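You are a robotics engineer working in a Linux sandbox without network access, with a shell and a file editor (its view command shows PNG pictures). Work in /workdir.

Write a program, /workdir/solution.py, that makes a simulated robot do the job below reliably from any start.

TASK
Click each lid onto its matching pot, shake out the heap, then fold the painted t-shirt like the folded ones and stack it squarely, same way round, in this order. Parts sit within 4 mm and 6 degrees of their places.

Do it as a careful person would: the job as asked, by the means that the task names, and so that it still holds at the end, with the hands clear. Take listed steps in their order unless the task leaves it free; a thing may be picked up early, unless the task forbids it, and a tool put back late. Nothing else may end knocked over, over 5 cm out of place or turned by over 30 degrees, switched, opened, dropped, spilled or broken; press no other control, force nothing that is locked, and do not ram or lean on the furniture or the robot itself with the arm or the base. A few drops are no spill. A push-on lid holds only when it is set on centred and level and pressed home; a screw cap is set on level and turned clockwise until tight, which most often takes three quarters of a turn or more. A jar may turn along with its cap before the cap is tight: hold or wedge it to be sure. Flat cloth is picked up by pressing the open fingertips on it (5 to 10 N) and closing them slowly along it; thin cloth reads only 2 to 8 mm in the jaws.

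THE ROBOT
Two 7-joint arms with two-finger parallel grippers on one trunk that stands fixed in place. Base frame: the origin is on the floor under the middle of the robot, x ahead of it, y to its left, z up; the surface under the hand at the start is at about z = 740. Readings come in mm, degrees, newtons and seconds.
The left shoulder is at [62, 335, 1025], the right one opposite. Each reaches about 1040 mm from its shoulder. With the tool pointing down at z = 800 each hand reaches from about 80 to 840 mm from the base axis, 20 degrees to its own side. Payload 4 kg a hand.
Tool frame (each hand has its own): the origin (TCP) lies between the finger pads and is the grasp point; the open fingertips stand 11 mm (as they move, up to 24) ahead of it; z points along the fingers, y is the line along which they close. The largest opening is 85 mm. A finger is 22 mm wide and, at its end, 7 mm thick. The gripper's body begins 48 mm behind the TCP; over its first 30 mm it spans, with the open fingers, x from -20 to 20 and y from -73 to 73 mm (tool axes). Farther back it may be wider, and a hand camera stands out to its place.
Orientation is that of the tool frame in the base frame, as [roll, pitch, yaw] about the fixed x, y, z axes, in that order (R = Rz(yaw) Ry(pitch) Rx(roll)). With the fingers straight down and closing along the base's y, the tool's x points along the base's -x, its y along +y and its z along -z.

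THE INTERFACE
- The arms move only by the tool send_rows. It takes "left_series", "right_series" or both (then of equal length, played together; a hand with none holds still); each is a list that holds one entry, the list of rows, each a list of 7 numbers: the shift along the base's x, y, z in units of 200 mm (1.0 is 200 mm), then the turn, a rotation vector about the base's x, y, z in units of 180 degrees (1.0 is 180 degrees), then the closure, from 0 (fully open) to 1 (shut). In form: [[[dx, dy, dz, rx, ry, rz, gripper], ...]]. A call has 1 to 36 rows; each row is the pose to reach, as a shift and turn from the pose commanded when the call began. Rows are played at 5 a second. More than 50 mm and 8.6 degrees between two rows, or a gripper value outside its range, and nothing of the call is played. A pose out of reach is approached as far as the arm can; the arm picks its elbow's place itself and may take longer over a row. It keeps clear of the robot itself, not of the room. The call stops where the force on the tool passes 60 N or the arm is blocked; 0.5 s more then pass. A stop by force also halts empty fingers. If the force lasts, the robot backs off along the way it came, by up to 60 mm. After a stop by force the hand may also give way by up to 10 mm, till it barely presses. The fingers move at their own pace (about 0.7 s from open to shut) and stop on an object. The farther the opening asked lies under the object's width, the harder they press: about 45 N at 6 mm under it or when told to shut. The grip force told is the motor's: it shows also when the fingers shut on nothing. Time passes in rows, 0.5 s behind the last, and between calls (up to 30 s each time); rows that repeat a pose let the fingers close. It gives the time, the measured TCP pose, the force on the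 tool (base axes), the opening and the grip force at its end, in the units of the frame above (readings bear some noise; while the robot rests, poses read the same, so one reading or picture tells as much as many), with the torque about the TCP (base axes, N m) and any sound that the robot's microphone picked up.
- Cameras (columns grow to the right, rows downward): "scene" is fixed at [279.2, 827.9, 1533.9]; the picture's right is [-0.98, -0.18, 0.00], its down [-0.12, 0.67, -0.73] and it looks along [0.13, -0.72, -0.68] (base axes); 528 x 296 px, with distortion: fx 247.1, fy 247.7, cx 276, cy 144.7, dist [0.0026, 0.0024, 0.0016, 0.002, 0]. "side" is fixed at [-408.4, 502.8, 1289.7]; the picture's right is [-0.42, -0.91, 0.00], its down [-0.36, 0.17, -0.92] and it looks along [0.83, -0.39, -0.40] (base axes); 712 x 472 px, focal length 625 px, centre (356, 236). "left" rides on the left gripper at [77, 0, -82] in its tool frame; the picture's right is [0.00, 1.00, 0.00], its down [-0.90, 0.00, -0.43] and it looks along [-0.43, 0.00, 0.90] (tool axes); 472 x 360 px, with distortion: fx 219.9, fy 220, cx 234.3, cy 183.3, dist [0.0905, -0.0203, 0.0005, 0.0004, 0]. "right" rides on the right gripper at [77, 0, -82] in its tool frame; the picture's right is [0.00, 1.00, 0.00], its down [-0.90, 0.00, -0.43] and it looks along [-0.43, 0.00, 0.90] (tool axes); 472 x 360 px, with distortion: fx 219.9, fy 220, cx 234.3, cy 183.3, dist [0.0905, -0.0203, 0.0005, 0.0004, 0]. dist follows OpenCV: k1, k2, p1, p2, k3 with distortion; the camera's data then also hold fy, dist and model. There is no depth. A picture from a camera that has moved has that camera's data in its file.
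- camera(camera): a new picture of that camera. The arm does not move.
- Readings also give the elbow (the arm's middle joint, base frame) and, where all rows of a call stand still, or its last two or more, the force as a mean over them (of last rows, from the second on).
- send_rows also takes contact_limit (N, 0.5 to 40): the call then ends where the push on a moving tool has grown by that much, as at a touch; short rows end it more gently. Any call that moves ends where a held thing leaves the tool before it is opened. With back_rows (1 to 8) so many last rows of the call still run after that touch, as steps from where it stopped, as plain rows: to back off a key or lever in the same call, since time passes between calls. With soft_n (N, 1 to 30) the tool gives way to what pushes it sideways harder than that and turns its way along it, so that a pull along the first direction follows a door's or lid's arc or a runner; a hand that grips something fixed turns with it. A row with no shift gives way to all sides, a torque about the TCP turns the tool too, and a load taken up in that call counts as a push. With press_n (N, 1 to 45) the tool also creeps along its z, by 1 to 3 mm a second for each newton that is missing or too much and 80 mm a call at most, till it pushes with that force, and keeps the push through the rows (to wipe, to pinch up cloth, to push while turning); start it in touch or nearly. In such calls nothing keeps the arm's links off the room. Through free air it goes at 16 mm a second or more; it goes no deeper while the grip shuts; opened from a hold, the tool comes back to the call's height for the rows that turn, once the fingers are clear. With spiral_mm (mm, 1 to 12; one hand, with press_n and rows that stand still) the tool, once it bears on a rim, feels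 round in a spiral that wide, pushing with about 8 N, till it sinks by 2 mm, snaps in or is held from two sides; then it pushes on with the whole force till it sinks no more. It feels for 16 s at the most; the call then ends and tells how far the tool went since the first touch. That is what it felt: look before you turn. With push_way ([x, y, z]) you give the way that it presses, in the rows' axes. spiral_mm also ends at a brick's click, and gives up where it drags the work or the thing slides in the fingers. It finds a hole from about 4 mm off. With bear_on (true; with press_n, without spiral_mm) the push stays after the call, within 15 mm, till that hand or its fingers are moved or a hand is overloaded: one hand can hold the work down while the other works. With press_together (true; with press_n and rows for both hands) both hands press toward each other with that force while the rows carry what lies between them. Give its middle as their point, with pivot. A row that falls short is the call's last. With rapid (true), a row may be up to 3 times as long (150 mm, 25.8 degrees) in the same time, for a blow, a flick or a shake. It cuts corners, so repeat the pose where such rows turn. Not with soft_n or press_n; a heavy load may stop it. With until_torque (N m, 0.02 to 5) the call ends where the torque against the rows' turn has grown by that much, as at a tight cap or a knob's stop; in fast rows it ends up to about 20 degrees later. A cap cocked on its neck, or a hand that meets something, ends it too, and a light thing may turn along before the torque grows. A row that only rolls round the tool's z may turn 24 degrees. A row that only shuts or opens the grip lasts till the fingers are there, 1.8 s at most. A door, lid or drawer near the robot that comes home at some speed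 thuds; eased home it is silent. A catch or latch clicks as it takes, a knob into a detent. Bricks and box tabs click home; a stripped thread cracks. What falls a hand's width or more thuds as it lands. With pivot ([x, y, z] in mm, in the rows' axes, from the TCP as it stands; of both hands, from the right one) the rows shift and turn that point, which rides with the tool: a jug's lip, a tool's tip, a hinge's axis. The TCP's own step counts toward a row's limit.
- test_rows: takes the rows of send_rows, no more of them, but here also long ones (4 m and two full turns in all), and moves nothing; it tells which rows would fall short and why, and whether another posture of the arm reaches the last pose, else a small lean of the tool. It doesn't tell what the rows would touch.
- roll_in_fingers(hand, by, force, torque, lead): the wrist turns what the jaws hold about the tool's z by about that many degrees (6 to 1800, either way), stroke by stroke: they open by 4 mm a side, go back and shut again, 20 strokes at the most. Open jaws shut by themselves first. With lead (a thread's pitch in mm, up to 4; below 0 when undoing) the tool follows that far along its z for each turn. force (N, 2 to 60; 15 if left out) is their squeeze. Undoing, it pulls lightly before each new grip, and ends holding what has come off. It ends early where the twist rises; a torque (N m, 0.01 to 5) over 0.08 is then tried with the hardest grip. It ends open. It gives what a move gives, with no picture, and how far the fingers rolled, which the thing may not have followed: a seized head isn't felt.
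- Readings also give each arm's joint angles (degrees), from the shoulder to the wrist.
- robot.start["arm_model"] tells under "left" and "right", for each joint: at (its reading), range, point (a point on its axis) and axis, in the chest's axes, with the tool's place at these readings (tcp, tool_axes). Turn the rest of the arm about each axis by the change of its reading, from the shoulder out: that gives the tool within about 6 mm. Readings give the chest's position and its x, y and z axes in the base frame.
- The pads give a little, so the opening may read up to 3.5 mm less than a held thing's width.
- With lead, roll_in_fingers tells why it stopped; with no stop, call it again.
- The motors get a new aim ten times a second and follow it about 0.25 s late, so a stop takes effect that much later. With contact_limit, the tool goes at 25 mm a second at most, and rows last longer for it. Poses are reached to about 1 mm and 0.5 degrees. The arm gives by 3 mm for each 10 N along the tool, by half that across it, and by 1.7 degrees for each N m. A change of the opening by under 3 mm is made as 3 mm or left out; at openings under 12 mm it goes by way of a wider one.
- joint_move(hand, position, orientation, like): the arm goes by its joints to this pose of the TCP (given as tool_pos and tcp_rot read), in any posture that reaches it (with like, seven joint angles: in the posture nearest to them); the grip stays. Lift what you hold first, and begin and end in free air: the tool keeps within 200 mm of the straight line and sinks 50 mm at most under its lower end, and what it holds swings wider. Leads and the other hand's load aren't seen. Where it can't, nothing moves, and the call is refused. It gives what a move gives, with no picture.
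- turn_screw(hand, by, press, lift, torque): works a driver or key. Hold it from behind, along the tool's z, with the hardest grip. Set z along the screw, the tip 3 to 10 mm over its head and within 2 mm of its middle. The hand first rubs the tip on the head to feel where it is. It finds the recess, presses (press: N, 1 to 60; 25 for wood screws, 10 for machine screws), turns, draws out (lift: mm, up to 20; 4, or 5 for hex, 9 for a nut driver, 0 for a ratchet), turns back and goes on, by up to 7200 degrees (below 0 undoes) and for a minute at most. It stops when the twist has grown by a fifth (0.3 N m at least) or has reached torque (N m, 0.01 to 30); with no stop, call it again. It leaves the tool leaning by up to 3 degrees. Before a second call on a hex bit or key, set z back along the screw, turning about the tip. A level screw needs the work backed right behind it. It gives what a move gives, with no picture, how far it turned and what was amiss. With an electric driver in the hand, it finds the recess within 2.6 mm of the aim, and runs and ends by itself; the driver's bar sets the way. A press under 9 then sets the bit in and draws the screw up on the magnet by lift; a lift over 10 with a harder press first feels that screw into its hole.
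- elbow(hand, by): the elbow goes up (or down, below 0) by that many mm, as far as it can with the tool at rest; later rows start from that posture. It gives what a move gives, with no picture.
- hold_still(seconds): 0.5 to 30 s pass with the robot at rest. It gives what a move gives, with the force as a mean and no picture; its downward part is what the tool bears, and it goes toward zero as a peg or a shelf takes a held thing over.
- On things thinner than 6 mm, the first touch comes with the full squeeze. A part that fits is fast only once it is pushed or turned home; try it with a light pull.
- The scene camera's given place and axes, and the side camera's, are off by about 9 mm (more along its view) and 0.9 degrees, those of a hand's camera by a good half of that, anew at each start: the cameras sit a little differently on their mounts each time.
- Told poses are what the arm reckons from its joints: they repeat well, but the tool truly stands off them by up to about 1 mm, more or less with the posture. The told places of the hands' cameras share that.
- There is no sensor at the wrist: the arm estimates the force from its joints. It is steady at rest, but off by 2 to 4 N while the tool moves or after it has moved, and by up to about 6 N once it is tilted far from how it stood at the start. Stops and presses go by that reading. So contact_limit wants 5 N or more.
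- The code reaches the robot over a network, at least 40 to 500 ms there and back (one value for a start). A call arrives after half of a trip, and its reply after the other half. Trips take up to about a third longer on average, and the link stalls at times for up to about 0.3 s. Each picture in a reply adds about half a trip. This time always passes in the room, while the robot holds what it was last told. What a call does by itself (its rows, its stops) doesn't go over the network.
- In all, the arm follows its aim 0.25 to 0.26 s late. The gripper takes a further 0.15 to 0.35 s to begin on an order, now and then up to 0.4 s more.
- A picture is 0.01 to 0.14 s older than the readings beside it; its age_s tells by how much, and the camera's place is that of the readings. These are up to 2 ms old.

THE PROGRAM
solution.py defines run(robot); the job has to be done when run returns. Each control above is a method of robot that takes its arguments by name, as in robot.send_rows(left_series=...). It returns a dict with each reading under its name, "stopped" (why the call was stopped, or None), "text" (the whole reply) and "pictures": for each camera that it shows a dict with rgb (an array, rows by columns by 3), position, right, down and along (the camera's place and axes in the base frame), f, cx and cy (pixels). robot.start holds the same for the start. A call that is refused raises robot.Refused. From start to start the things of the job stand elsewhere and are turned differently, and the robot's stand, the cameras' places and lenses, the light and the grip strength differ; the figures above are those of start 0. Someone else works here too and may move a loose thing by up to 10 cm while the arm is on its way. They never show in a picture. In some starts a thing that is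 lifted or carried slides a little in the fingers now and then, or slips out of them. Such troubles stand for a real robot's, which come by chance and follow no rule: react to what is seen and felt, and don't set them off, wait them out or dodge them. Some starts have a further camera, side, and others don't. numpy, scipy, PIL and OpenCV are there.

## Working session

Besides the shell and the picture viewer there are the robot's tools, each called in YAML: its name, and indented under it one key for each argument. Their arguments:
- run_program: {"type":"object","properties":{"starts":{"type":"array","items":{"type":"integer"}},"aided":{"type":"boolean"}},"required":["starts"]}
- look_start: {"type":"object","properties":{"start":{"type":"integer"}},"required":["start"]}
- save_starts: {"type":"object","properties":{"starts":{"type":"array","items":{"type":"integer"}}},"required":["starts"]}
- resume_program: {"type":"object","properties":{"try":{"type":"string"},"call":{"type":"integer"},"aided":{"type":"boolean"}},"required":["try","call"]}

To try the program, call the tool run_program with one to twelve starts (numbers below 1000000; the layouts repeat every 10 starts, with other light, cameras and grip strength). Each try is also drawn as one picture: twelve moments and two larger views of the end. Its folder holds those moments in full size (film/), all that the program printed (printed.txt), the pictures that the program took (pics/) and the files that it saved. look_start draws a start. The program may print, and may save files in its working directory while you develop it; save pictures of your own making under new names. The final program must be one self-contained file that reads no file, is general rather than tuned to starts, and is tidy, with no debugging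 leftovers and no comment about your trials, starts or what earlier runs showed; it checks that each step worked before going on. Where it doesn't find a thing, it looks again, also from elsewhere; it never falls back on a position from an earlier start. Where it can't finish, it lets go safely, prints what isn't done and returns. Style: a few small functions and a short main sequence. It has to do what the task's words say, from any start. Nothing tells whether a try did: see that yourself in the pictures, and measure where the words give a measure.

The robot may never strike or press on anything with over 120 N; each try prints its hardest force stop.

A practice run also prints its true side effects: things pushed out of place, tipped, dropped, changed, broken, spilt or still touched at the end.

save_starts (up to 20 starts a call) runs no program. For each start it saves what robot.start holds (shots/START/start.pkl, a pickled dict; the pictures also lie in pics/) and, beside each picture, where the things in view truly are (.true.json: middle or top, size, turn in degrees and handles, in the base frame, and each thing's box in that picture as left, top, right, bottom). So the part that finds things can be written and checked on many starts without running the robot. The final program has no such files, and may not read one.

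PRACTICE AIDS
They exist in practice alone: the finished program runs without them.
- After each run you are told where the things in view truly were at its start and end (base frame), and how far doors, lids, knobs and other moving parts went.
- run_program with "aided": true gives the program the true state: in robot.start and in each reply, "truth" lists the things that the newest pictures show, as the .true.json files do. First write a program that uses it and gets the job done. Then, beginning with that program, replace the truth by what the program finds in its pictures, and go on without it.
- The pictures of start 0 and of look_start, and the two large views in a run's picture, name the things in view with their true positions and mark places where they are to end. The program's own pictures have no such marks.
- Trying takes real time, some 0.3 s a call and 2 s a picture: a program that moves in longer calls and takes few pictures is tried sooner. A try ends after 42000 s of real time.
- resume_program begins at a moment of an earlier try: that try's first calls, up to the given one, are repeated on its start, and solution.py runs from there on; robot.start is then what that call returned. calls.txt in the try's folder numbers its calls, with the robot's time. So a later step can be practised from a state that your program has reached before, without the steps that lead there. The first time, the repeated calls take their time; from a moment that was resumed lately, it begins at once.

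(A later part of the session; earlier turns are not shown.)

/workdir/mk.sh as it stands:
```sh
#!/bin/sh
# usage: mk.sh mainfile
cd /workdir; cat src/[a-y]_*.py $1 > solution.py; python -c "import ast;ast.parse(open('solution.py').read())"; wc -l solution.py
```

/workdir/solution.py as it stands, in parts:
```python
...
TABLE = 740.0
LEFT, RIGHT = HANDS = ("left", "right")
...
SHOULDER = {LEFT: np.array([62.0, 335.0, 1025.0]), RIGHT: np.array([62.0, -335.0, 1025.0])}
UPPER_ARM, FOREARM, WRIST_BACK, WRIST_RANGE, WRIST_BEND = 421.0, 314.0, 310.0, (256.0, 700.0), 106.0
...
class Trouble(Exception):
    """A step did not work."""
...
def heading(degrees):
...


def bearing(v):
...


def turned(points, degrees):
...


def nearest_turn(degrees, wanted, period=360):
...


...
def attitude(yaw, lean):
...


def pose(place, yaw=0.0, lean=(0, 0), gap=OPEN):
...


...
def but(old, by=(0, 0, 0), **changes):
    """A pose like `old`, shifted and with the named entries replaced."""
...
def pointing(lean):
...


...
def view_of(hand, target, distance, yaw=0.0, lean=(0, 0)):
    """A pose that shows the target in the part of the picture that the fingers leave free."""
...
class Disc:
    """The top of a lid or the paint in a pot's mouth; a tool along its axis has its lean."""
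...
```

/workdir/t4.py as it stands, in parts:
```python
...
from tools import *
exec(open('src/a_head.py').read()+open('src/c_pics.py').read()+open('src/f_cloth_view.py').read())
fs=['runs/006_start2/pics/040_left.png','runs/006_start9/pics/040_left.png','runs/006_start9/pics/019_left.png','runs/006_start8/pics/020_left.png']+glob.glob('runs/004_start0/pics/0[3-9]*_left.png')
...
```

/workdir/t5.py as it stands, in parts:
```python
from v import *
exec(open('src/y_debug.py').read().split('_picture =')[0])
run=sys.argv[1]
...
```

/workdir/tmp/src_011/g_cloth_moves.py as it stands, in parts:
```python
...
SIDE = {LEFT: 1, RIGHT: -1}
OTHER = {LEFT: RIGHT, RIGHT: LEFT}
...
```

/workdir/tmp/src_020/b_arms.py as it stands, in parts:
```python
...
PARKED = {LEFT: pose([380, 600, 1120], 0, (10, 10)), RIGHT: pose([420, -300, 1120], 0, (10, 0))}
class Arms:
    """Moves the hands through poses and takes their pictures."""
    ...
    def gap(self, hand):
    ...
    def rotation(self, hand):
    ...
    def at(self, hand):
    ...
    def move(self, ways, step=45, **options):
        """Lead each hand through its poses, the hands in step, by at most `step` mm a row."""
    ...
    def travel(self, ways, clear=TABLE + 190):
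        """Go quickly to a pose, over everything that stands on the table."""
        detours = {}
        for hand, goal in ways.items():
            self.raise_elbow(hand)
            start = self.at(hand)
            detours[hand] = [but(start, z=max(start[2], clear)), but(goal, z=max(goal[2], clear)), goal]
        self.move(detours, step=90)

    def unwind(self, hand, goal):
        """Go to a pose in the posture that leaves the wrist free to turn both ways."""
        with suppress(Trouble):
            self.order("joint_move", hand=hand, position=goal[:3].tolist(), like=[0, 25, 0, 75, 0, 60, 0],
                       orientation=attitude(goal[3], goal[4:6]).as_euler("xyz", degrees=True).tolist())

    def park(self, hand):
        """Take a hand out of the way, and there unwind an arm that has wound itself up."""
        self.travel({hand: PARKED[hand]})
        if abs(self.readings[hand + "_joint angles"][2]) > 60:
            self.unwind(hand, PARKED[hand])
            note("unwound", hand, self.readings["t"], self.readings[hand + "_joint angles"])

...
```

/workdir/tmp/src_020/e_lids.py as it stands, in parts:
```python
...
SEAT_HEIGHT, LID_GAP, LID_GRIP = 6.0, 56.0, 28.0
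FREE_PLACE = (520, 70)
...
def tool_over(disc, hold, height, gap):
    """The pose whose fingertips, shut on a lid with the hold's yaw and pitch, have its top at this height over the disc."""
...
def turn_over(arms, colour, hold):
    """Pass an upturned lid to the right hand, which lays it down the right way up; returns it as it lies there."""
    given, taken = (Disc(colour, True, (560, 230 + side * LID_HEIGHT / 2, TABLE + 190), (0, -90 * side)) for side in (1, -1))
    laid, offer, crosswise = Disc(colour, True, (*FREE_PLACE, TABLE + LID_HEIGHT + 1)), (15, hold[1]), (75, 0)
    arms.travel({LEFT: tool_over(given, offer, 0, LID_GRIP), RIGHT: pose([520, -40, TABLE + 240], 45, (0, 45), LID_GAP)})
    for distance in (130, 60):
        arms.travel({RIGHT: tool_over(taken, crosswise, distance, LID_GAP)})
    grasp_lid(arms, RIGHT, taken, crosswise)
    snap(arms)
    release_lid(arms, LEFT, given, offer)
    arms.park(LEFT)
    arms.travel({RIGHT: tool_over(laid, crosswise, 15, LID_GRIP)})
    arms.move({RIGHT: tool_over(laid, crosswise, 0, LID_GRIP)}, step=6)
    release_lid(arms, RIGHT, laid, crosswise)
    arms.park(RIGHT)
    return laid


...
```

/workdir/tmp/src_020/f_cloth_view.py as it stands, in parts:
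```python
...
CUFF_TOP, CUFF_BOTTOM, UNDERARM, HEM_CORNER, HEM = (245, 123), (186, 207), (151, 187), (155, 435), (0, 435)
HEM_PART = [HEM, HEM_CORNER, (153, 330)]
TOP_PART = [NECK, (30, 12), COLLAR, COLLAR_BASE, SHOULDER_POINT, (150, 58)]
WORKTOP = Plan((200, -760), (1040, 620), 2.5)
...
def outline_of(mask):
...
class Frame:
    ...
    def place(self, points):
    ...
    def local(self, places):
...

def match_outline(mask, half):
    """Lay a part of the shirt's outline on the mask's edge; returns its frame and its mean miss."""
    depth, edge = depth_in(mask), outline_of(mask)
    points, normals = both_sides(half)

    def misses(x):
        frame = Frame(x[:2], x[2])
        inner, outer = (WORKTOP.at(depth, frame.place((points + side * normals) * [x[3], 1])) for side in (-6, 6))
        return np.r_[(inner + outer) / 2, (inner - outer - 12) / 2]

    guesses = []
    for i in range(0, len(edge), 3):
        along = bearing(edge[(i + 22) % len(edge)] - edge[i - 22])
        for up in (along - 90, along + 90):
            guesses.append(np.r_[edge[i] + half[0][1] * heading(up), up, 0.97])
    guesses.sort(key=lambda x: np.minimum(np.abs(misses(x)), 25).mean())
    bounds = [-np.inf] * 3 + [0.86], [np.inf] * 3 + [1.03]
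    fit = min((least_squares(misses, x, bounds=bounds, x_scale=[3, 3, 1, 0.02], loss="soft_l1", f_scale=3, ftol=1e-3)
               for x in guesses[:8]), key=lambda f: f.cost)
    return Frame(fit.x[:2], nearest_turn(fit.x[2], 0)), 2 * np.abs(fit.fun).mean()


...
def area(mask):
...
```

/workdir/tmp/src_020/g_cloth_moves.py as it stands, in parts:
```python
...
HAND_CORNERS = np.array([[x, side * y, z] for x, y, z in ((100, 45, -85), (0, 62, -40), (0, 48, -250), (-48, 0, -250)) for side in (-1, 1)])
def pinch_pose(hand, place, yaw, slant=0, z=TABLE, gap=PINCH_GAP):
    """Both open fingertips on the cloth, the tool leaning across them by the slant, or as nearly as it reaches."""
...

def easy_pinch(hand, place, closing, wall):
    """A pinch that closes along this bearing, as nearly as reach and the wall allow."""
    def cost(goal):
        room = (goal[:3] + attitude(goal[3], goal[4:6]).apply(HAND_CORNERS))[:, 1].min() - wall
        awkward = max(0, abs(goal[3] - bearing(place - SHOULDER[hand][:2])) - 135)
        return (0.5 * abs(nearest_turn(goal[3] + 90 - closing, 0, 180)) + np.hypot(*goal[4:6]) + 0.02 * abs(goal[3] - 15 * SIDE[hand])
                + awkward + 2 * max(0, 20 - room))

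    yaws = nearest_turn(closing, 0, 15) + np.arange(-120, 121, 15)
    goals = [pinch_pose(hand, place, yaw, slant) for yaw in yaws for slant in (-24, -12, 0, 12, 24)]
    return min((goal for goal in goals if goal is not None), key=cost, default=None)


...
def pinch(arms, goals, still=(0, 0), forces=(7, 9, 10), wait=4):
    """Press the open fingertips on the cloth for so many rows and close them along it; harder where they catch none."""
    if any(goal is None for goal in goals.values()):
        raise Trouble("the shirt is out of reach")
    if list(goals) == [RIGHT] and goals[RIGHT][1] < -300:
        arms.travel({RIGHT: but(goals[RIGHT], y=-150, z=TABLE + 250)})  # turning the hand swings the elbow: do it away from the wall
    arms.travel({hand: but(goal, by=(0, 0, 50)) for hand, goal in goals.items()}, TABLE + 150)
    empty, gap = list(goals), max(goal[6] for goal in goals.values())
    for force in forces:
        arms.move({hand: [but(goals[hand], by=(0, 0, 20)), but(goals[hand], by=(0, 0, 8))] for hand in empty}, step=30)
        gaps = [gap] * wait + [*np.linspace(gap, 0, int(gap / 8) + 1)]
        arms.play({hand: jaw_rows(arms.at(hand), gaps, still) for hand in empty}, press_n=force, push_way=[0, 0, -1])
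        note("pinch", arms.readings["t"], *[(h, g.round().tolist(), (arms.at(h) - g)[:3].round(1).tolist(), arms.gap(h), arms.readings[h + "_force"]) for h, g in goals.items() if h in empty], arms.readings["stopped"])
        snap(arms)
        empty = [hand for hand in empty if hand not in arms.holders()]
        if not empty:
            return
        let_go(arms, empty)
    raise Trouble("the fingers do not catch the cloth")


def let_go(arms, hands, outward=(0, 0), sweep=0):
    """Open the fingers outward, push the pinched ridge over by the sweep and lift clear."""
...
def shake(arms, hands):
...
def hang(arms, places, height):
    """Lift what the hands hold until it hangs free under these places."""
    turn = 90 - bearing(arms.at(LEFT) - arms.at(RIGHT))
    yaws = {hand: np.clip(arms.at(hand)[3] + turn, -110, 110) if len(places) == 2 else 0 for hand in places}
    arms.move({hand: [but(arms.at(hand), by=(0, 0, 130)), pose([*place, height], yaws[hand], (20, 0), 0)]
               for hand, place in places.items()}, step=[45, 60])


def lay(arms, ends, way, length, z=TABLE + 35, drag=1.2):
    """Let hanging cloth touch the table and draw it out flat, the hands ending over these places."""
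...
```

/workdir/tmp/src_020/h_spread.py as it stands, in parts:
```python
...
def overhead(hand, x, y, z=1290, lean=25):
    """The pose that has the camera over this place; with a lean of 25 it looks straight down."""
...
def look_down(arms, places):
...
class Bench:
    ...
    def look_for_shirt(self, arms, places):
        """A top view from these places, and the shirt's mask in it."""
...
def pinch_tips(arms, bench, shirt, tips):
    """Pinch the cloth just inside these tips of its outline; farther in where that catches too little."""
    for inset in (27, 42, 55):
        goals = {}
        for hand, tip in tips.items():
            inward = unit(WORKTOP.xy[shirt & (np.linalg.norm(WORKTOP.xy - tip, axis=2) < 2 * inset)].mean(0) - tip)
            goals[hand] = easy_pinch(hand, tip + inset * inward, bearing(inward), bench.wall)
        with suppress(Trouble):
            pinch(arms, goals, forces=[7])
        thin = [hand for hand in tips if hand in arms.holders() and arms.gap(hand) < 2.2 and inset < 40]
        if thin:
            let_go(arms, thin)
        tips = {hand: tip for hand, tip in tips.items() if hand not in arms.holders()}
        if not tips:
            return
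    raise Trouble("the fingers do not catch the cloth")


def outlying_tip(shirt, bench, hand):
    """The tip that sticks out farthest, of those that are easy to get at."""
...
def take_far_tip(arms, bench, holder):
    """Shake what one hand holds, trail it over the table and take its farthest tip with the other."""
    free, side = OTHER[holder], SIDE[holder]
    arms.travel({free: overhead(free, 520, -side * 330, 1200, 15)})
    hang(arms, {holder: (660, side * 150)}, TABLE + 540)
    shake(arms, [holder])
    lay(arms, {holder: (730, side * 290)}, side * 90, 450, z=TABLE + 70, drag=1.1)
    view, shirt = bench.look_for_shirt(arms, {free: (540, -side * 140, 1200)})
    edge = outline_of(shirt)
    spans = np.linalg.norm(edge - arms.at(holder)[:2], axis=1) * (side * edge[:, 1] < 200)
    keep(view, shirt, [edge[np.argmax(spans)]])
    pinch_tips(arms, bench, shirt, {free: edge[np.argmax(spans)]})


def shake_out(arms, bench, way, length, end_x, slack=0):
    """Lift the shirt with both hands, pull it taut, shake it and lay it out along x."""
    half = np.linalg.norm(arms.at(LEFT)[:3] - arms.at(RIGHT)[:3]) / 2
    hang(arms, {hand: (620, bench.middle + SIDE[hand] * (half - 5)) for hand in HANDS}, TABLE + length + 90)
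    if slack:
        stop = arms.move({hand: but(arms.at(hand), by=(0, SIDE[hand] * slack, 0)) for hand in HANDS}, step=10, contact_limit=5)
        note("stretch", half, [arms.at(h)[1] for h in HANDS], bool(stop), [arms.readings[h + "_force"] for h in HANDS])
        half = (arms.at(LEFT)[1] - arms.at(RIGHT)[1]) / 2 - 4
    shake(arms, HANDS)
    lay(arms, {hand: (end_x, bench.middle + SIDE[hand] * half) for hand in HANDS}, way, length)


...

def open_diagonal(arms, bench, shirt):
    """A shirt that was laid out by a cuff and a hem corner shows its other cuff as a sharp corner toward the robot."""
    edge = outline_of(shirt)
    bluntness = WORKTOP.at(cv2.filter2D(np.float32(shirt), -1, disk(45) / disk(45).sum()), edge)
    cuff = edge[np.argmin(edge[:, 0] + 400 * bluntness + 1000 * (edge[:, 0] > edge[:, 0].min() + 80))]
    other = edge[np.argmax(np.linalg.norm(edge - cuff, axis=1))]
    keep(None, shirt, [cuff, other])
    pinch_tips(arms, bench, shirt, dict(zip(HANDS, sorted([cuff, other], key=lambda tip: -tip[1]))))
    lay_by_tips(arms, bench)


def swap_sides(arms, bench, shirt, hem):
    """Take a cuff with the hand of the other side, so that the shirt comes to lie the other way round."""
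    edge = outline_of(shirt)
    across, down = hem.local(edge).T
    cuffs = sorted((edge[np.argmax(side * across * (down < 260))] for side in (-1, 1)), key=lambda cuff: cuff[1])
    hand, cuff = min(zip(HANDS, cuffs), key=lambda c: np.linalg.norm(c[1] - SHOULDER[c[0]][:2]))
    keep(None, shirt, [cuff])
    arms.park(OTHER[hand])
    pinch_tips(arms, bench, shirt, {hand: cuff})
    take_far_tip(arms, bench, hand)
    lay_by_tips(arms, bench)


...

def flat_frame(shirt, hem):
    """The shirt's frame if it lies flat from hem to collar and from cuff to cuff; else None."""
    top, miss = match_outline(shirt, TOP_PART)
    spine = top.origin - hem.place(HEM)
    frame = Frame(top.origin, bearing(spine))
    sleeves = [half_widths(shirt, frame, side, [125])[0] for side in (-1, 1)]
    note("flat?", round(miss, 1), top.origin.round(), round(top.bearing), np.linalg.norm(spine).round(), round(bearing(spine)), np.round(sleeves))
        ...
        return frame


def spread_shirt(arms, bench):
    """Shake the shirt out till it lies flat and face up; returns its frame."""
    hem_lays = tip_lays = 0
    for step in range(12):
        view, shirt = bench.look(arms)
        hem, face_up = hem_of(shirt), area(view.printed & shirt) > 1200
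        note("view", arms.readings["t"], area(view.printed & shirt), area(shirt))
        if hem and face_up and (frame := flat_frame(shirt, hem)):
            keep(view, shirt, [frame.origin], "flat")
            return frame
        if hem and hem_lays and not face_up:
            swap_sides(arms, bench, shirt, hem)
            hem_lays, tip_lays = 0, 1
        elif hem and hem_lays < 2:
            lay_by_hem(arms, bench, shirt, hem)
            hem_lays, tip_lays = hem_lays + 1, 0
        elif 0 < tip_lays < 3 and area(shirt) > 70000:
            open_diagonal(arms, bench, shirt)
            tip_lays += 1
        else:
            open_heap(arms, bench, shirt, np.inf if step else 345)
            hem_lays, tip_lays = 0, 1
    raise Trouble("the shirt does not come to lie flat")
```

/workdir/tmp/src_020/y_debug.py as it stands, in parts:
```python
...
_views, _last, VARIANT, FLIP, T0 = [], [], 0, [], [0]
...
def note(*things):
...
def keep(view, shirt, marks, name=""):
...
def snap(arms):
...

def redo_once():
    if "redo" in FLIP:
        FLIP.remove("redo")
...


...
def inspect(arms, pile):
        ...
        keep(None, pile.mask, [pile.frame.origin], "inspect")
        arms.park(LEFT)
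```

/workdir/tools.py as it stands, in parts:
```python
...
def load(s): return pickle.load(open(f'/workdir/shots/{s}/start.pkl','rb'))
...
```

```bash
cd /workdir; python - <<'E'
def sub(path,a,b):
    s=open(path).read(); assert s.count(a)==1,(path,a,s.count(a)); open(path,'w').write(s.replace(a,b))
f='src/f_cloth_view.py'
sub(f,'''def match_outline(mask, half):
    """Lay a part of the shirt's outline on the mask's edge; returns its frame and its mean miss."""''','''def match_outline(mask, half, most_turn):
    """Lay a part of the shirt's outline on the mask's edge, turned by so much at most; returns its frame and its mean miss."""''')
sub(f,'''            guesses.append(np.r_[edge[i] + half[0][1] * heading(up), up, 0.97])''','''            if abs(nearest_turn(up, 0)) < most_turn:
                guesses.append(np.r_[edge[i] + half[0][1] * heading(up), up, 0.97])''')
g='src/g_cloth_moves.py'
sub(g,'''def easy_pinch(hand, place, closing, wall):
    """A pinch that closes along this bearing, as nearly as reach and the wall allow."""
    def cost(goal):
        room = (goal[:3] + attitude(goal[3], goal[4:6]).apply(HAND_CORNERS))[:, 1].min() - wall
        awkward = max(0, abs(goal[3] - bearing(place - SHOULDER[hand][:2])) - 135)
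        return (0.5 * abs(nearest_turn(goal[3] + 90 - closing, 0, 180)) + np.hypot(*goal[4:6]) + 0.02 * abs(goal[3] - 15 * SIDE[hand])
                + awkward + 2 * max(0, 20 - room))

    yaws = nearest_turn(closing, 0, 15) + np.arange(-120, 121, 15)
    goals = [pinch_pose(hand, place, yaw, slant) for yaw in yaws for slant in (-24, -12, 0, 12, 24)]
''','''def easy_pinch(hand, place, yaw, wall, period=180, lean=(0, 0)):
    """A pinch with this yaw, give or take the period, and this lean, as nearly as reach and the wall allow."""
    def cost(goal):
        corners = goal[:3] + attitude(goal[3], goal[4:6]).apply(HAND_CORNERS)
        cramped = max(0, wall + 20 - corners[:, 1].min(), TABLE + 25 - corners[:, 2].min())
        awkward = max(0, abs(goal[3] - bearing(place - SHOULDER[hand][:2])) - 135)
        return (0.5 * abs(nearest_turn(goal[3] - yaw, 0, period)) + np.hypot(*goal[4:6] - lean) + 0.02 * abs(goal[3] - 15 * SIDE[hand])
                + awkward + 2 * cramped)

    turns = nearest_turn(yaw, 0, 15) + np.arange(-120, 121, 15)
    goals = [pinch_pose(hand, place, turn, slant) for turn in turns for slant in (-24, -12, 0, 12, 24)]
''')
sub(g,"[*np.linspace(gap, 0, int(gap / 8) + 1)]","[*np.linspace(gap, 0, int(gap / 8) + 1), 0, 0]")
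h='src/h_spread.py'
sub(h,"bearing(inward), bench.wall)","bearing(inward) + 90, bench.wall)")
sub(h,'''    keep(view, shirt, [edge[np.argmax(spans)]])
''','''    keep(view, shirt, [edge[np.argmax(spans)]])
    if spans.max() < 230:
        raise Trouble("the shirt hangs in a bunch")
''')
s=open(h).read()
a=s.index('def shake_out'); b=s.index('def open_diagonal'); c=s.index('def swap_sides'); d=s.index('def flat_frame'); e=s.index('def spread_shirt')
s=s[:a]+'''def half_span(arms):
    return np.linalg.norm(arms.at(LEFT)[:2] - arms.at(RIGHT)[:2]) / 2


def lay_by_tips(arms, bench):
    """Lift the shirt by the two held tips, pull it taut, shake it and lay it out away from the robot."""
    hang(arms, {hand: (620, bench.middle + SIDE[hand] * (half_span(arms) - 5)) for hand in HANDS}, TABLE + 430)
    arms.move({hand: but(arms.at(hand), by=(0, SIDE[hand] * 40, 0)) for hand in HANDS}, step=10, contact_limit=5)
    half = half_span(arms) - 4
    shake(arms, HANDS)
    lay(arms, {hand: (780, bench.middle + SIDE[hand] * half) for hand in HANDS}, 0, 340)
    let_go(arms, HANDS)


def open_heap(arms, bench, shirt):
    """Open the shirt, however it lies, by two tips; the first gives way to a third where they span too little."""
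    x, y = WORKTOP.xy[shirt].mean(0)
    hand = LEFT if y > 0 else RIGHT
    arms.park(OTHER[hand])
    view, shirt = bench.look_for_shirt(arms, {hand: (np.clip(x - 150, 480, 600), np.clip(y, -330, 330))})
    tip = outlying_tip(shirt, bench, hand)
    keep(view, shirt, [tip])
    pinch_tips(arms, bench, shirt, {hand: tip})
    take_far_tip(arms, bench, hand)
    note("span", 2 * half_span(arms))
    if half_span(arms) < 170:
        let_go(arms, [hand])
        take_far_tip(arms, bench, OTHER[hand])
    lay_by_tips(arms, bench)


'''+s[b:c]+'''def hem_corner(shirt, hem, side):
    """A place just inside the hem's corner."""
    edge = outline_of(shirt)
    near = edge[np.argsort(np.linalg.norm(edge - hem.place(np.array(HEM_CORNER) * [side, 1]), axis=1))[:30]]
    return near[np.argmax(hem.local(near) @ [side, 1])] + 18 * hem.up - 26 * side * hem.across


def lift_hem(arms, bench, left, right):
    """Take the hem's corners at these places, and shake the shirt out under them."""
    yaw, half = nearest_turn(bearing(left - right) - 90, 0), np.linalg.norm(left - right) / 2
    apart = np.interp(abs(yaw), (40, 70), (0, 20))
    keep(None, bench.paints, [left, right])
    pinch(arms, {hand: easy_pinch(hand, corner, yaw, bench.wall, 360, (0, -apart * SIDE[hand])) for hand, corner in zip(HANDS, (left, right))})
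    hang(arms, {hand: (620, bench.middle + SIDE[hand] * (half - 5)) for hand in HANDS}, TABLE + 530)
    shake(arms, HANDS)


def lay_crosswise(arms, bench, half):
    """Lay the held hem down along x, where either hand can take either corner."""
    stages = ((590, 115, 460, -45), (570, 115, 235, -70), (560, -125, 38, -95))
    arms.move({hand: [pose([*turned((0, SIDE[hand] * half), turn) + (x, bench.middle + y), TABLE + z], arms.at(hand)[3] + turn, (10, -18 * SIDE[hand]), 0)
                      for x, y, z, turn in stages] for hand in HANDS}, step=42)
    note("act", "CROSS", arms.readings["t"], [arms.gap(h) for h in HANDS])
    snap(arms)


def lay_by_hem(arms, bench, shirt, hem, face_up):
    """Lay the shirt out face up with its hem toward the robot; where the arms would have to cross for that, turn it half way."""
    left, right = (hem_corner(shirt, hem, SIDE[hand] * (1 if face_up else -1)) for hand in HANDS)
    half = np.linalg.norm(left - right) / 2
    if left[1] > right[1] - 60:
        lift_hem(arms, bench, left, right)
        lay(arms, {hand: (365, bench.middle + SIDE[hand] * half) for hand in HANDS}, 180, 440)
    else:
        lift_hem(arms, bench, right, left)
        lay_crosswise(arms, bench, half - 2)
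    let_go(arms, HANDS)


def hem_of(shirt):
    """The shirt's frame as its hem gives it, if the hem lies open toward the robot or else to one side; otherwise None."""
    for most_turn, most_miss in ((35, 4.5), (125, 6.5)) * bool(area(shirt) > 62000):
        hem, miss = match_outline(shirt, HEM_PART, most_turn)
        note("hem", round(miss, 1), hem.origin.round(), round(hem.bearing))
        if miss < most_miss:
            return hem


'''+s[d:e].replace("match_outline(shirt, TOP_PART)","match_outline(shirt, TOP_PART, 90)")+'''def spread_shirt(arms, bench):
    """Shake the shirt out till it lies flat and face up; returns its frame."""
    hem_lays = tip_lays = 0
    for _ in range(12):
        view, shirt = bench.look(arms)
        hem, print_area = hem_of(shirt), area(view.printed & shirt)
        note("view", arms.readings["t"], print_area, area(shirt))
        if hem and print_area > 1200 and (frame := flat_frame(shirt, hem)):
            keep(view, shirt, [frame.origin], "flat")
            return frame
        if hem and hem_lays < 4:
            lay_by_hem(arms, bench, shirt, hem, (print_area > 100) != wrong_face())
            hem_lays, tip_lays = hem_lays + 1, 0
        elif 0 < tip_lays < 3 and area(shirt) > 62000:
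            open_diagonal(arms, bench, shirt)
            tip_lays += 1
        else:
            open_heap(arms, bench, shirt)
            hem_lays, tip_lays = 0, 1
    raise Trouble("the shirt does not come to lie flat")

'''
open(h,'w').write(s)
sub('src/y_debug.py','def redo_once','''def wrong_face():
    if "face" in FLIP:
        FLIP.remove("face")
        return True
    return False


def redo_once''')
b='src/b_arms.py'
sub(b,'''        """Take a hand out of the way, and there unwind an arm that has wound itself up."""
        self.travel({hand: PARKED[hand]})
        if abs(self.readings[hand + "_joint angles"][2]) > 60:
''','''        """Take a hand out of the way, and unwind an arm that has wound itself up: the right one before it nears the wall."""
        if hand == RIGHT and self.wound(hand):
            self.move({hand: but(self.at(hand), z=max(self.at(hand)[2], TABLE + 270))})
            self.unwind(hand, PARKED[hand])
            note("unwound first", hand, self.readings["t"], self.readings[hand + "_joint angles"])
        self.travel({hand: PARKED[hand]})
        if self.wound(hand):
''')
sub(b,'''    def unwind(self''','''    def wound(self, hand):
        return abs(self.readings[hand + "_joint angles"][2]) > 50

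    def unwind(self''')
i='src/i_fold.py'
sub(i,'''    arms.park(LEFT)
    stack =''','''    arms.park(LEFT)
    arms.park(RIGHT)
    stack =''')
E
cat > m_t.py <<'E'


def run(robot):
    global pinch, check_held, check_lid_held, snap, keep
    arms = Arms(robot)
    arms.unwind(LEFT, view_of(LEFT, np.array([470, 450, TABLE]), 450))
    arms.unwind(RIGHT, PARKED[RIGHT])
    check_held = check_lid_held = snap = keep = lambda *a: None
    worst = [999, "", 0, 0]
    def chain(h):
        p = arms.at(h); R = arms.rotation(h); w = p[:3] - WRIST_BACK * pointing(p[4:6]); e = np.array(arms.readings[h + "_elbow"])
        return np.vstack([np.linspace(SHOULDER[h], e, 12), np.linspace(e, w, 12), np.linspace(w, p[:3], 12), [p[:3] + R.apply([77, 0, -82])]])
    old = Arms.play
    def play(self, rows, **o):
        n = len(next(iter(rows.values())))
        for k in range(0, n, 3):
            stop = old(self, {h: r[k:k + 3] for h, r in rows.items()}, **dict(o, rapid=True) if set(o) <= {"rapid"} else o)
            D = np.linalg.norm(chain(LEFT)[:, None] - chain(RIGHT), axis=2)
            if D.min() < worst[0]: worst[:2] = round(D.min()), f"{np.unravel_index(D.argmin(), D.shape)[0]},{D.argmin() % D.shape[1]} {arms.at(LEFT)[:3].round()}"
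            worst[2] = min(worst[2], arms.readings["right_elbow"][1]); worst[3] = max(worst[3], arms.readings["left_elbow"][1])
            if stop: return stop
    Arms.play = play
    def pinch(arms, goals):
        if any(g is None for g in goals.values()): raise Trouble("reach")
        print("   goals", [g[[0, 1, 3, 4, 5]].round().astype(int).tolist() for g in goals.values()])
        arms.travel({hand: but(goal, by=(0, 0, 50)) for hand, goal in goals.items()}, TABLE + 150)
        arms.move({hand: but(goal, by=(0, 0, 12), gap=0) for hand, goal in goals.items()})
    def attempt(tag, f):
        worst[:] = [999, "", 0, 0]
        try:
            f(); r = "ok"
        except Trouble as t:
            r = "FAIL " + str(t)[:110]
        print(tag, r, worst, [np.round(arms.readings[h + "_joint angles"]).astype(int)[[0, 2, 6]].tolist() for h in HANDS])
    class B: middle, wall, paints = 100, -505, None
    def look(): arms.travel({LEFT: overhead(LEFT, 500, B.middle + 160), RIGHT: overhead(RIGHT, 540, B.middle - 160, 1280, 0)})
    A = np.array
    for B.middle in (100, 30):
        m = B.middle
        arms.park(LEFT); arms.park(RIGHT); look()
        attempt("lift", lambda: lift_hem(arms, B, A([480, m + 130.]), A([480, m - 130.])))
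        attempt("cross", lambda: lay_crosswise(arms, B, 128))
        attempt("off", lambda: (let_go(arms, HANDS), look()))
        for l, r in (((450, m - 90), (690, m - 125)), ((450, m - 130), (690, m - 85))):
            attempt("swapped", lambda: lift_hem(arms, B, A(l, float), A(r, float))); look()
    B.middle = 100
    for l, r in (((510, 260), (765, 260)), ((765, 260), (510, 260)), ((540, 190), (765, 240)), ((765, -75), (510, -75)), ((510, -75), (765, -75))):
        arms.park(LEFT); arms.park(RIGHT); look()
        attempt(f"side {l} {r}", lambda: lift_hem(arms, B, A(l, float), A(r, float)))
    arms.park(LEFT); arms.park(RIGHT)
    for cw in ((90, 30), (90, -30), (60, 30), (60, -30)):
        g = tool_over(Disc("red", True, (560, 224, TABLE + 190), (0, 90)), cw, 0, LID_GAP)
        if np.hypot(*g[4:6]) > 80: continue
        CROSSWISE[:] = cw
        arms.travel({LEFT: pose([480, 400, TABLE + 150], gap=LID_GRIP)})
        attempt(f"turn over {cw} {g.round()}", lambda: turn_over(arms, "red", (0, 0)))
        arms.unwind(RIGHT, PARKED[RIGHT])
CROSSWISE = [0, 0]
E
sed -i 's/(15, hold\[1\]), (75, 0)/(15, hold[1]), CROSSWISE/' src/e_lids.py; ./mk.sh m_t.py; python - <<'E'
import json,glob
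for s in (8,78):
    print({t['name']:t['centre'] for f in glob.glob(f'/workdir/shots/{s}/pics/*.true.json') for t in json.load(open(f))['things']})
import sys; sys.path.insert(0,'/workdir')
from solution import *
for cw in ((90, 30), (90, -30), (60, 30), (60, -30)):
    print(cw,tool_over(Disc("red", True, (560, 224, TABLE + 190), (0, 90)), cw, 0, LID_GAP).round(), tool_over(Disc("red", True, (*FREE_PLACE, TABLE + 13)), cw, 0, LID_GAP).round())
print(tool_over(Disc("red", True, (560, 236, TABLE + 190), (0, -90)), (15,0), 0, LID_GAP).round())
E
```

```text
1459 solution.py
{'fabric paint set': [612.0, 497.0, 766.0], 'red pot lid': [494.0, 651.0, 752.0], 'blue pot lid': [421.0, 517.0, 752.0], 'yellow pot lid': [391.0, 604.0, 751.0], 'painted t-shirt': [781.0, -290.0, 772.0], 'paint set board': [526.0, 573.0, 743.0], 'folded t-shirt': [504.0, -198.0, 750.0]}
{'fabric paint set': [612.0, 497.0, 766.0], 'red pot lid': [495.0, 651.0, 752.0], 'blue pot lid': [421.0, 517.0, 752.0], 'yellow pot lid': [392.0, 604.0, 751.0], 'painted t-shirt': [781.0, -291.0, 772.0], 'paint set board': [526.0, 573.0, 743.0], 'folded t-shirt': [504.0, -199.0, 750.0]}
(90, 30) [560. 210. 918.  90.   0. 120.  56.] [520.  58. 767.  90.   0.  30.  56.]
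(90, -30) [560. 210. 942.  90.   0.  60.  56.] [520.  82. 767.  90.   0. -30.  56.]
(60, 30) [554. 210. 920.  40.  32. 111.  56.] [514.  60. 767.  60.  15.  26.  56.]
(60, -30) [566. 210. 940.  72. -18.  62.  56.] [526.  80. 767.  60. -15. -26.  56.]
[560. 249. 930.  15.   0. -90.  56.]
```

```bash
cd /workdir; sed -i 's/((90, 30), (90, -30), (60, 30), (60, -30))/((75, -30), (90, -35))/' m_t.py; ./mk.sh m_t.py
```

```text
1459 solution.py
```

run_program:
  starts: [8]
  aided: true

```text
start 8: the program ran to its end; ended at 475 s after 264 calls; force stops 1, the hardest at 60 N; side effects: none; picture: runs/021_start8/film.png
truly, at the start (base frame, mm): fabric paint set middle [612.0, 497.0, 766.0], turned -106.0 degrees; red pot lid middle [494.0, 651.0, 752.0], turned 8.0 degrees; blue pot lid middle [421.0, 517.0, 752.0], turned -52.0 degrees; yellow pot lid middle [391.0, 604.0, 751.0], turned 60.0 degrees; painted t-shirt middle [781.0, -290.0, 772.0], its own corners (two of the hem, then the upper outer ends) [[790.0, -211.0, 741.0], [786.0, -284.0, 741.0], [675.0, -322.0, 741.0], [866.0, -250.0, 741.0]], the middle of its top edge [744.0, -369.0, 745.0], 20% lying open; paint set board middle [526.0, 573.0, 743.0], turned -90.0 degrees; folded t-shirt middle [495.0, -204.0, 771.0], turned -84.0 degrees; folded t-shirt middle [504.0, -198.0, 750.0], turned -85.0 degrees
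truly, at the end (base frame, mm): fabric paint set middle [612.0, 497.0, 766.0], turned -106.0 degrees; red pot lid middle [494.0, 651.0, 752.0], turned 8.0 degrees; blue pot lid middle [421.0, 517.0, 752.0], turned -52.0 degrees; yellow pot lid middle [391.0, 604.0, 751.0], turned 60.0 degrees; painted t-shirt middle [781.0, -290.0, 772.0], its own corners (two of the hem, then the upper outer ends) [[790.0, -211.0, 741.0], [786.0, -284.0, 741.0], [675.0, -322.0, 741.0], [866.0, -250.0, 741.0]], the middle of its top edge [744.0, -369.0, 745.0], 20% lying open; folded t-shirt middle [484.0, -192.0, 771.0], turned -85.0 degrees; folded t-shirt middle [511.0, -220.0, 750.0], turned -82.0 degrees; paint set board middle [526.0, 573.0, 743.0], turned -90.0 degrees
223.9, 433.2] [[13, -31, 59], [25, -14, -123]]
off ok [195, '34,35 [ 624.   48. 1003.]', -296.0, 338.9] [[7, -6, -14], [18, -36, -44]]
   goals [[450, 11, 82, -3, -24], [690, -26, 82, 3, 24]]
swapped ok [189, '35,35 [ 513.   90. 1043.]', -359.1, 331.0] [[14, 1, -13], [40, 12, -29]]
   goals [[450, -29, 86, -2, -24], [690, 14, 101, -4, 24]]
swapped ok [118, '33,36 [ 577.  155. 1179.]', -316.9, 329.0] [[24, 26, -116], [17, -59, 64]]
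   goals [[480, 160, 0, 0, 0], [480, -100, 0, 0, 0]]
lift FAIL a hand did not get where it was sent: stopped in row 1 (right hand): the force on the tool passed its limit at [258, '34,35 [480. 161. 783.]', -217.1, 335.9] [[7, -22, -43], [42, 20, -12]]
cross ok [236, '35,35 [580. 198. 992.]', -222.9, 426.0] [[18, -42, 49], [27, 2, -43]]
off ok [196, '34,35 [ 625.  -23. 1003.]', -265.1, 337.0] [[20, -7, -29], [28, 4, -25]]
   goals [[450, -59, 82, -3, -24], [690, -96, 82, 3, 24]]
swapped ok [188, '35,35 [ 514.   19. 1044.]', -398.0, 302.9] [[21, -3, -21], [38, 23, -20]]
   goals [[450, -99, 86, -2, -24], [690, -56, 101, -4, 24]]
swapped ok [117, '33,36 [ 577.   85. 1180.]', -376.0, 305.9] [[34, 29, -123], [9, -65, 69]]
   goals [[510, 261, 90, 0, -24], [760, 250, 60, 24, 42]]
side (510, 260) (765, 260) FAIL a hand did not get where it was sent: stopped in row 3 (right hand): the arm was blocked; the commanded pose i [204, '35,35 [497. 261. 974.]', -168.0, 397.1] [[-13, -9, -63], [33, 1, 58]]
   goals [[765, 261, -75, 6, -23], [510, 259, -90, 0, 24]]
side (765, 260) (510, 260) ok [184, '35,35 [ 710.  247. 1043.]', -209.1, 456.9] [[27, 33, -19], [46, 28, -26]]
   goals [[540, 191, 103, 5, -23], [760, 232, 58, 24, 37]]
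side (540, 190) (765, 240) FAIL a hand did not get where it was sent: stopped in row 3 (right hand): the arm was blocked; the commanded pose i [169, '35,35 [519. 211. 973.]', -177.9, 329.0] [[12, 15, -63], [33, 0, 48]]
   goals [[764, -70, -75, 9, -33], [510, -76, -90, 0, 24]]
side (765, -75) (510, -75) ok [186, '35,35 [ 668.  125. 1149.]', -223.1, 207.0] [[-148, -112, -7], [45, 29, -26]]
   goals [[510, -74, 90, 0, -24], [765, -74, 75, 5, 17]]
side (510, -75) (765, -75) ok [185, '35,35 [ 583.  123. 1149.]', -320.9, 336.1] [[7, -16, -16], [36, 5, -46]]
turn over (75, -30) [563. 210. 941.  81.  -9.  60.  56.] ok [41, '35,35 [560. 249. 930.]', -375.2, 627.1] [[-57, -20, 36], [12, 7, -6]]
turn over (90, -35) [560. 210. 944.  90.  -0.  55.  56.] ok [42, '35,35 [560. 249. 930.]', -381.0, 657.1] [[-20, 21, 41], [19, 14, -6]]
```

```bash
cd /workdir; head -4 runs/021_start8/printed.txt; grep -B3 -A4 "was blocked" runs/021_start8/log.txt | cut -c1-260; grep -n -i "blocked" runs/021_start8/calls.txt; ls runs | grep -E "^01[5789]"; cat runs/019*/printed.txt 2>/dev/null | cut -c1-330 | head -30
```

```text
   goals [[480, 230, 0, 0, 0], [480, -30, 0, 0, 0]]
lift ok [249, '35,35 [ 620.  225. 1268.]', -264.0, 340.1] [[6, -19, -15], [28, -15, -36]]
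cross ok [235, '35,35 [ 639.  249. 1248.]', -223.9, 433.2] [[13, -31, 59], [25, -14, -123]]
off ok [195, '34,35 [ 624.   48. 1003.]', -296.0, 338.9] [[7, -6, -14], [18, -36, -44]]
elbow right -9 [55.0, -345.0, 1445.2] [420.0, -299.0, 1120.0, 0.0, 10.0, 0.0, 85.0] [46.8, -2.5, 40.0, 95.6, 2.7, 76.4, -6.7]
elbow left -9 [31.2, 334.1, 1444.9] [465.0, 260.0, 1182.0, 0.0, 25.0, 0.0, 85.0] [-3.3, -3.7, -15.7, 90.1, 4.6, 69.3, -13.4]
elbow right 49 [183.9, -192.1, 1403.1] [463.0, -61.0, 1198.0, 0.0, 2.0, 1.0, 85.0] [50.2, 25.6, 34.7, 48.1, -15.6, 107.5, -23.5]
TROUBLE a hand did not get where it was sent: stopped in row 3 (right hand): the arm was blocked; the commanded pose is now the measured one 38.30091932349048 {'left': array([ 5.10000000e+02,  2.61091444e+02,  8.14578763e+02,  9.00000000e+01,
       -1.46957616e-15, -2.40000000e+01,  3.60000000e+01]), 'right': array([759.50291637, 250.47877186, 812.00988723,  60.        ,
        24.        ,  41.56921938
elbow left 32 [321.0, 397.1, 1348.0] [510.0, 262.0, 814.0, 90.0, -0.0, -24.0, 36.0] [-13.2, 40.0, -8.7, 103.7, -27.2, 43.0, -63.0]
unwound left 238.0 [-42.1, 4.1, -3.2, 90.3, 1.8, 71.4, 38.7]
--
elbow right -7 [52.9, -343.0, 1445.0] [419.0, -301.0, 1119.0, -0.0, 10.0, 0.0, 85.0] [37.5, -2.2, 31.2, 95.9, 2.1, 75.8, -6.6]
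elbow left 4 [34.0, 347.1, 1444.0] [465.0, 259.0, 1183.0, 0.0, 25.0, 0.0, 85.0] [23.9, -4.3, 8.5, 90.7, 7.8, 69.6, -16.5]
elbow right 37 [187.9, -203.1, 1405.2] [464.0, -60.0, 1198.0, -0.0, 2.0, 1.0, 85.0] [46.8, 24.9, 26.9, 48.0, -11.8, 106.7, -26.2]
TROUBLE a hand did not get where it was sent: stopped in row 3 (right hand): the arm was blocked; the commanded pose is now the measured one 44.063779726225576 {'left': array([539.76323257, 191.06545343, 814.57876319, 102.52880771,
         5.20633099, -23.42848944,  36.        ]), 'right': array([759.93616142, 232.04253937, 812.72318659,  57.52880771,
        23.62252166,  37.12110546,  36.        ])}
elbow left -44 [324.9, 278.0, 1346.9] [540.0, 190.0, 816.0, 102.0, 5.0, -23.0, 36.0] [12.2, 39.7, 15.2, 104.4, -51.5, 43.9, -62.7]
elbow right -3 [404.0, -113.0, 1132.1] [753.0, 229.0, 784.0, 57.0, 22.0, 37.0, 36.0] [33.0, 75.2, 0.2, 37.6, -34.1, 32.0, 47.7]
017_start53
018_start53
```

```bash
cd /workdir; cat > ed.py <<'E'
def sub(path,a,b):
    path=path if '.' in path else [p for p in __import__('glob').glob(f'src/{path}_*.py')][0]
    s=open(path).read(); assert s.count(a)==1,(path,a,s.count(a)); open(path,'w').write(s.replace(a,b))
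E
python - <<'E'
from ed import sub
sub('b','''        self.move(detours, step=90)''','''        stretched = any(np.linalg.norm(goal[:3] - SHOULDER[hand]) > 800 for hand, goal in ways.items())
        self.move(detours, step=[90, 60, 25] if stretched else 90)''')
sub('b','''"""Go quickly to a pose, over everything that stands on the table."""''','''"""Go quickly to a pose, over everything that stands on the table; a stretched arm needs longer to brake."""''')
sub('g','turn = 90 - bearing(arms.at(LEFT) - arms.at(RIGHT))','turn = nearest_turn(90 - bearing(arms.at(LEFT) - arms.at(RIGHT)), 0)')
sub('e','(15, hold[1]), CROSSWISE','(15, hold[1]), (75, -30)')
s=open('m_t.py').read()
s=s.replace('range(0, n, 3)','range(0, n, 36)').replace('k + 3]','k + 36]').replace('**dict(o, rapid=True) if set(o) <= {"rapid"} else o','**o').replace('(100, 30):','(100,):')
s=s.replace('((765, 260), (510, 260)), ','((560, 300), (790, 270)), ').replace(', ((510, -75), (765, -75))',', ((790, -70), (560, -60))')
s=s[:s.index('    for cw in')]+'''    for yaw in (-99, -110, -65):
        attempt("over pile", lambda: arms.travel({RIGHT: pose([560, 30, 790], -90)}))
        attempt("over pile", lambda: arms.move({RIGHT: [pose([560, 30, 1050], -90), pose([540, -290, 1030], yaw), pose([304, -272, 888], yaw)]}, step=30))
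        attempt("park", lambda: arms.park(RIGHT))
        attempt("look", lambda: [look_down(arms, {RIGHT: (500, y, 1230, 0)}) for y in (-306, -58)])
        attempt("park", lambda: arms.park(RIGHT))
'''
open('m_t.py','w').write(s)
E
./mk.sh m_t.py
```

```text
1458 solution.py
```

run_program:
  starts: [8]
  aided: true

```text
start 8: the program ran to its end; ended at 271 s after 93 calls; force stops 0; side effects: none; picture: runs/022_start8/film.png
truly, at the start (base frame, mm): fabric paint set middle [612.0, 497.0, 766.0], turned -106.0 degrees; red pot lid middle [494.0, 651.0, 752.0], turned 8.0 degrees; blue pot lid middle [421.0, 517.0, 752.0], turned -52.0 degrees; yellow pot lid middle [391.0, 604.0, 751.0], turned 60.0 degrees; painted t-shirt middle [781.0, -290.0, 772.0], its own corners (two of the hem, then the upper outer ends) [[790.0, -211.0, 741.0], [786.0, -284.0, 741.0], [675.0, -322.0, 741.0], [866.0, -250.0, 741.0]], the middle of its top edge [744.0, -369.0, 745.0], 20% lying open; paint set board middle [526.0, 573.0, 743.0], turned -90.0 degrees; folded t-shirt middle [495.0, -204.0, 771.0], turned -84.0 degrees; folded t-shirt middle [504.0, -198.0, 750.0], turned -85.0 degrees
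truly, at the end (base frame, mm): fabric paint set middle [612.0, 497.0, 766.0], turned -106.0 degrees; red pot lid middle [494.0, 651.0, 752.0], turned 8.0 degrees; blue pot lid middle [421.0, 517.0, 752.0], turned -52.0 degrees; yellow pot lid middle [391.0, 604.0, 751.0], turned 60.0 degrees; painted t-shirt middle [781.0, -290.0, 772.0], its own corners (two of the hem, then the upper outer ends) [[790.0, -211.0, 741.0], [786.0, -284.0, 741.0], [675.0, -322.0, 741.0], [866.0, -250.0, 741.0]], the middle of its top edge [744.0, -369.0, 745.0], 20% lying open; folded t-shirt middle [495.0, -204.0, 771.0], turned -84.0 degrees; folded t-shirt middle [504.0, -198.0, 750.0], turned -85.0 degrees; paint set board middle [526.0, 573.0, 743.0], turned -90.0 degrees
 216. 1270.]', -295.1, 321.0] [[5, -24, -4], [51, 44, -21]]
   goals [[510, 261, 90, 0, -24], [760, 250, 60, 24, 42]]
side (510, 260) (765, 260) ok [232, '34,32 [510. 261. 777.]', -154.1, 423.0] [[5, -22, -19], [54, 54, -46]]
side (560, 300) (790, 270) FAIL reach [999, '', 0, 0] [[-19, -30, -12], [21, -27, -42]]
   goals [[540, 191, 103, 5, -23], [760, 232, 58, 24, 37]]
side (540, 190) (765, 240) ok [190, '33,30 [539. 191. 814.]', -212.8, 399.1] [[3, -31, -22], [38, 5, -75]]
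   goals [[764, -70, -75, 9, -33], [510, -76, -90, 0, 24]]
side (765, -75) (510, -75) ok [244, '35,35 [ 621.  221. 1270.]', -257.2, 328.0] [[2, -28, -32], [36, 3, -33]]
   goals [[788, -66, -62, 15, -28], [560, -61, -92, 1, 24]]
side (790, -70) (560, -60) ok [217, '32,33 [788. -66. 776.]', -231.9, 312.0] [[7, -19, -46], [38, 7, -33]]
over pile ok [440, '5,11 [ 380.  600. 1120.]', -40.1, 354.9] [[-44, -6, 38], [53, 41, -102]]
over pile ok [622, '10,11 [ 380.  600. 1120.]', -267.9, 354.9] [[-44, -6, 38], [62, 56, -97]]
park ok [653, '0,34 [ 380.  600. 1120.]', -404.9, 354.9] [[-44, -6, 38], [-4, -9, -5]]
look ok [536, '3,35 [ 380.  600. 1120.]', -338.0, 354.9] [[-44, -6, 38], [25, -19, -42]]
park ok [670, '0,0 [ 380.  600. 1120.]', -335.0, 354.9] [[-44, -6, 38], [-1, -6, -6]]
over pile ok [454, '5,11 [ 380.  600. 1120.]', -51.0, 354.9] [[-44, -6, 38], [51, 36, -106]]
over pile ok [630, '10,13 [ 380.  600. 1120.]', -275.1, 354.9] [[-44, -6, 38], [57, 50, -110]]
park FAIL a hand did not get where it was sent: stopped in row 7 (right hand): the arm was blocked (upper arm on somethi [670, '0,0 [ 380.  600. 1120.]', -418.0, 354.9] [[-44, -6, 38], [91, 69, -71]]
look FAIL a hand did not get where it was sent: stopped in row 5 (right hand): the arm was blocked; the commanded pose i [670, '0,0 [ 381.  600. 1120.]', -429.8, 354.9] [[-44, -6, 38], [116, 91, -31]]
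park ok [670, '0,0 [ 381.  600. 1120.]', -429.8, 354.9] [[-44, -6, 38], [1, -4, -5]]
over pile ok [436, '5,11 [ 381.  600. 1121.]', -36.9, 354.9] [[-44, -6, 38], [54, 41, -103]]
over pile ok [638, '9,14 [ 381.  600. 1121.]', -285.1, 354.9] [[-44, -6, 38], [52, 43, -67]]
park FAIL a hand did not get where it was sent: stopped in row 7 (right hand): the arm was blocked (upper arm on somethi [670, '0,0 [ 381.  600. 1121.]', -428.1, 354.9] [[-44, -6, 38], [93, 71, -35]]
look ok [537, '3,35 [ 381.  600. 1121.]', -419.2, 354.9] [[-44, -6, 38], [175, 93, -68]]
park ok [537, '3,35 [ 381.  600. 1121.]', -338.9, 354.9] [[-44, -6, 38], [1, -5, -6]]
```

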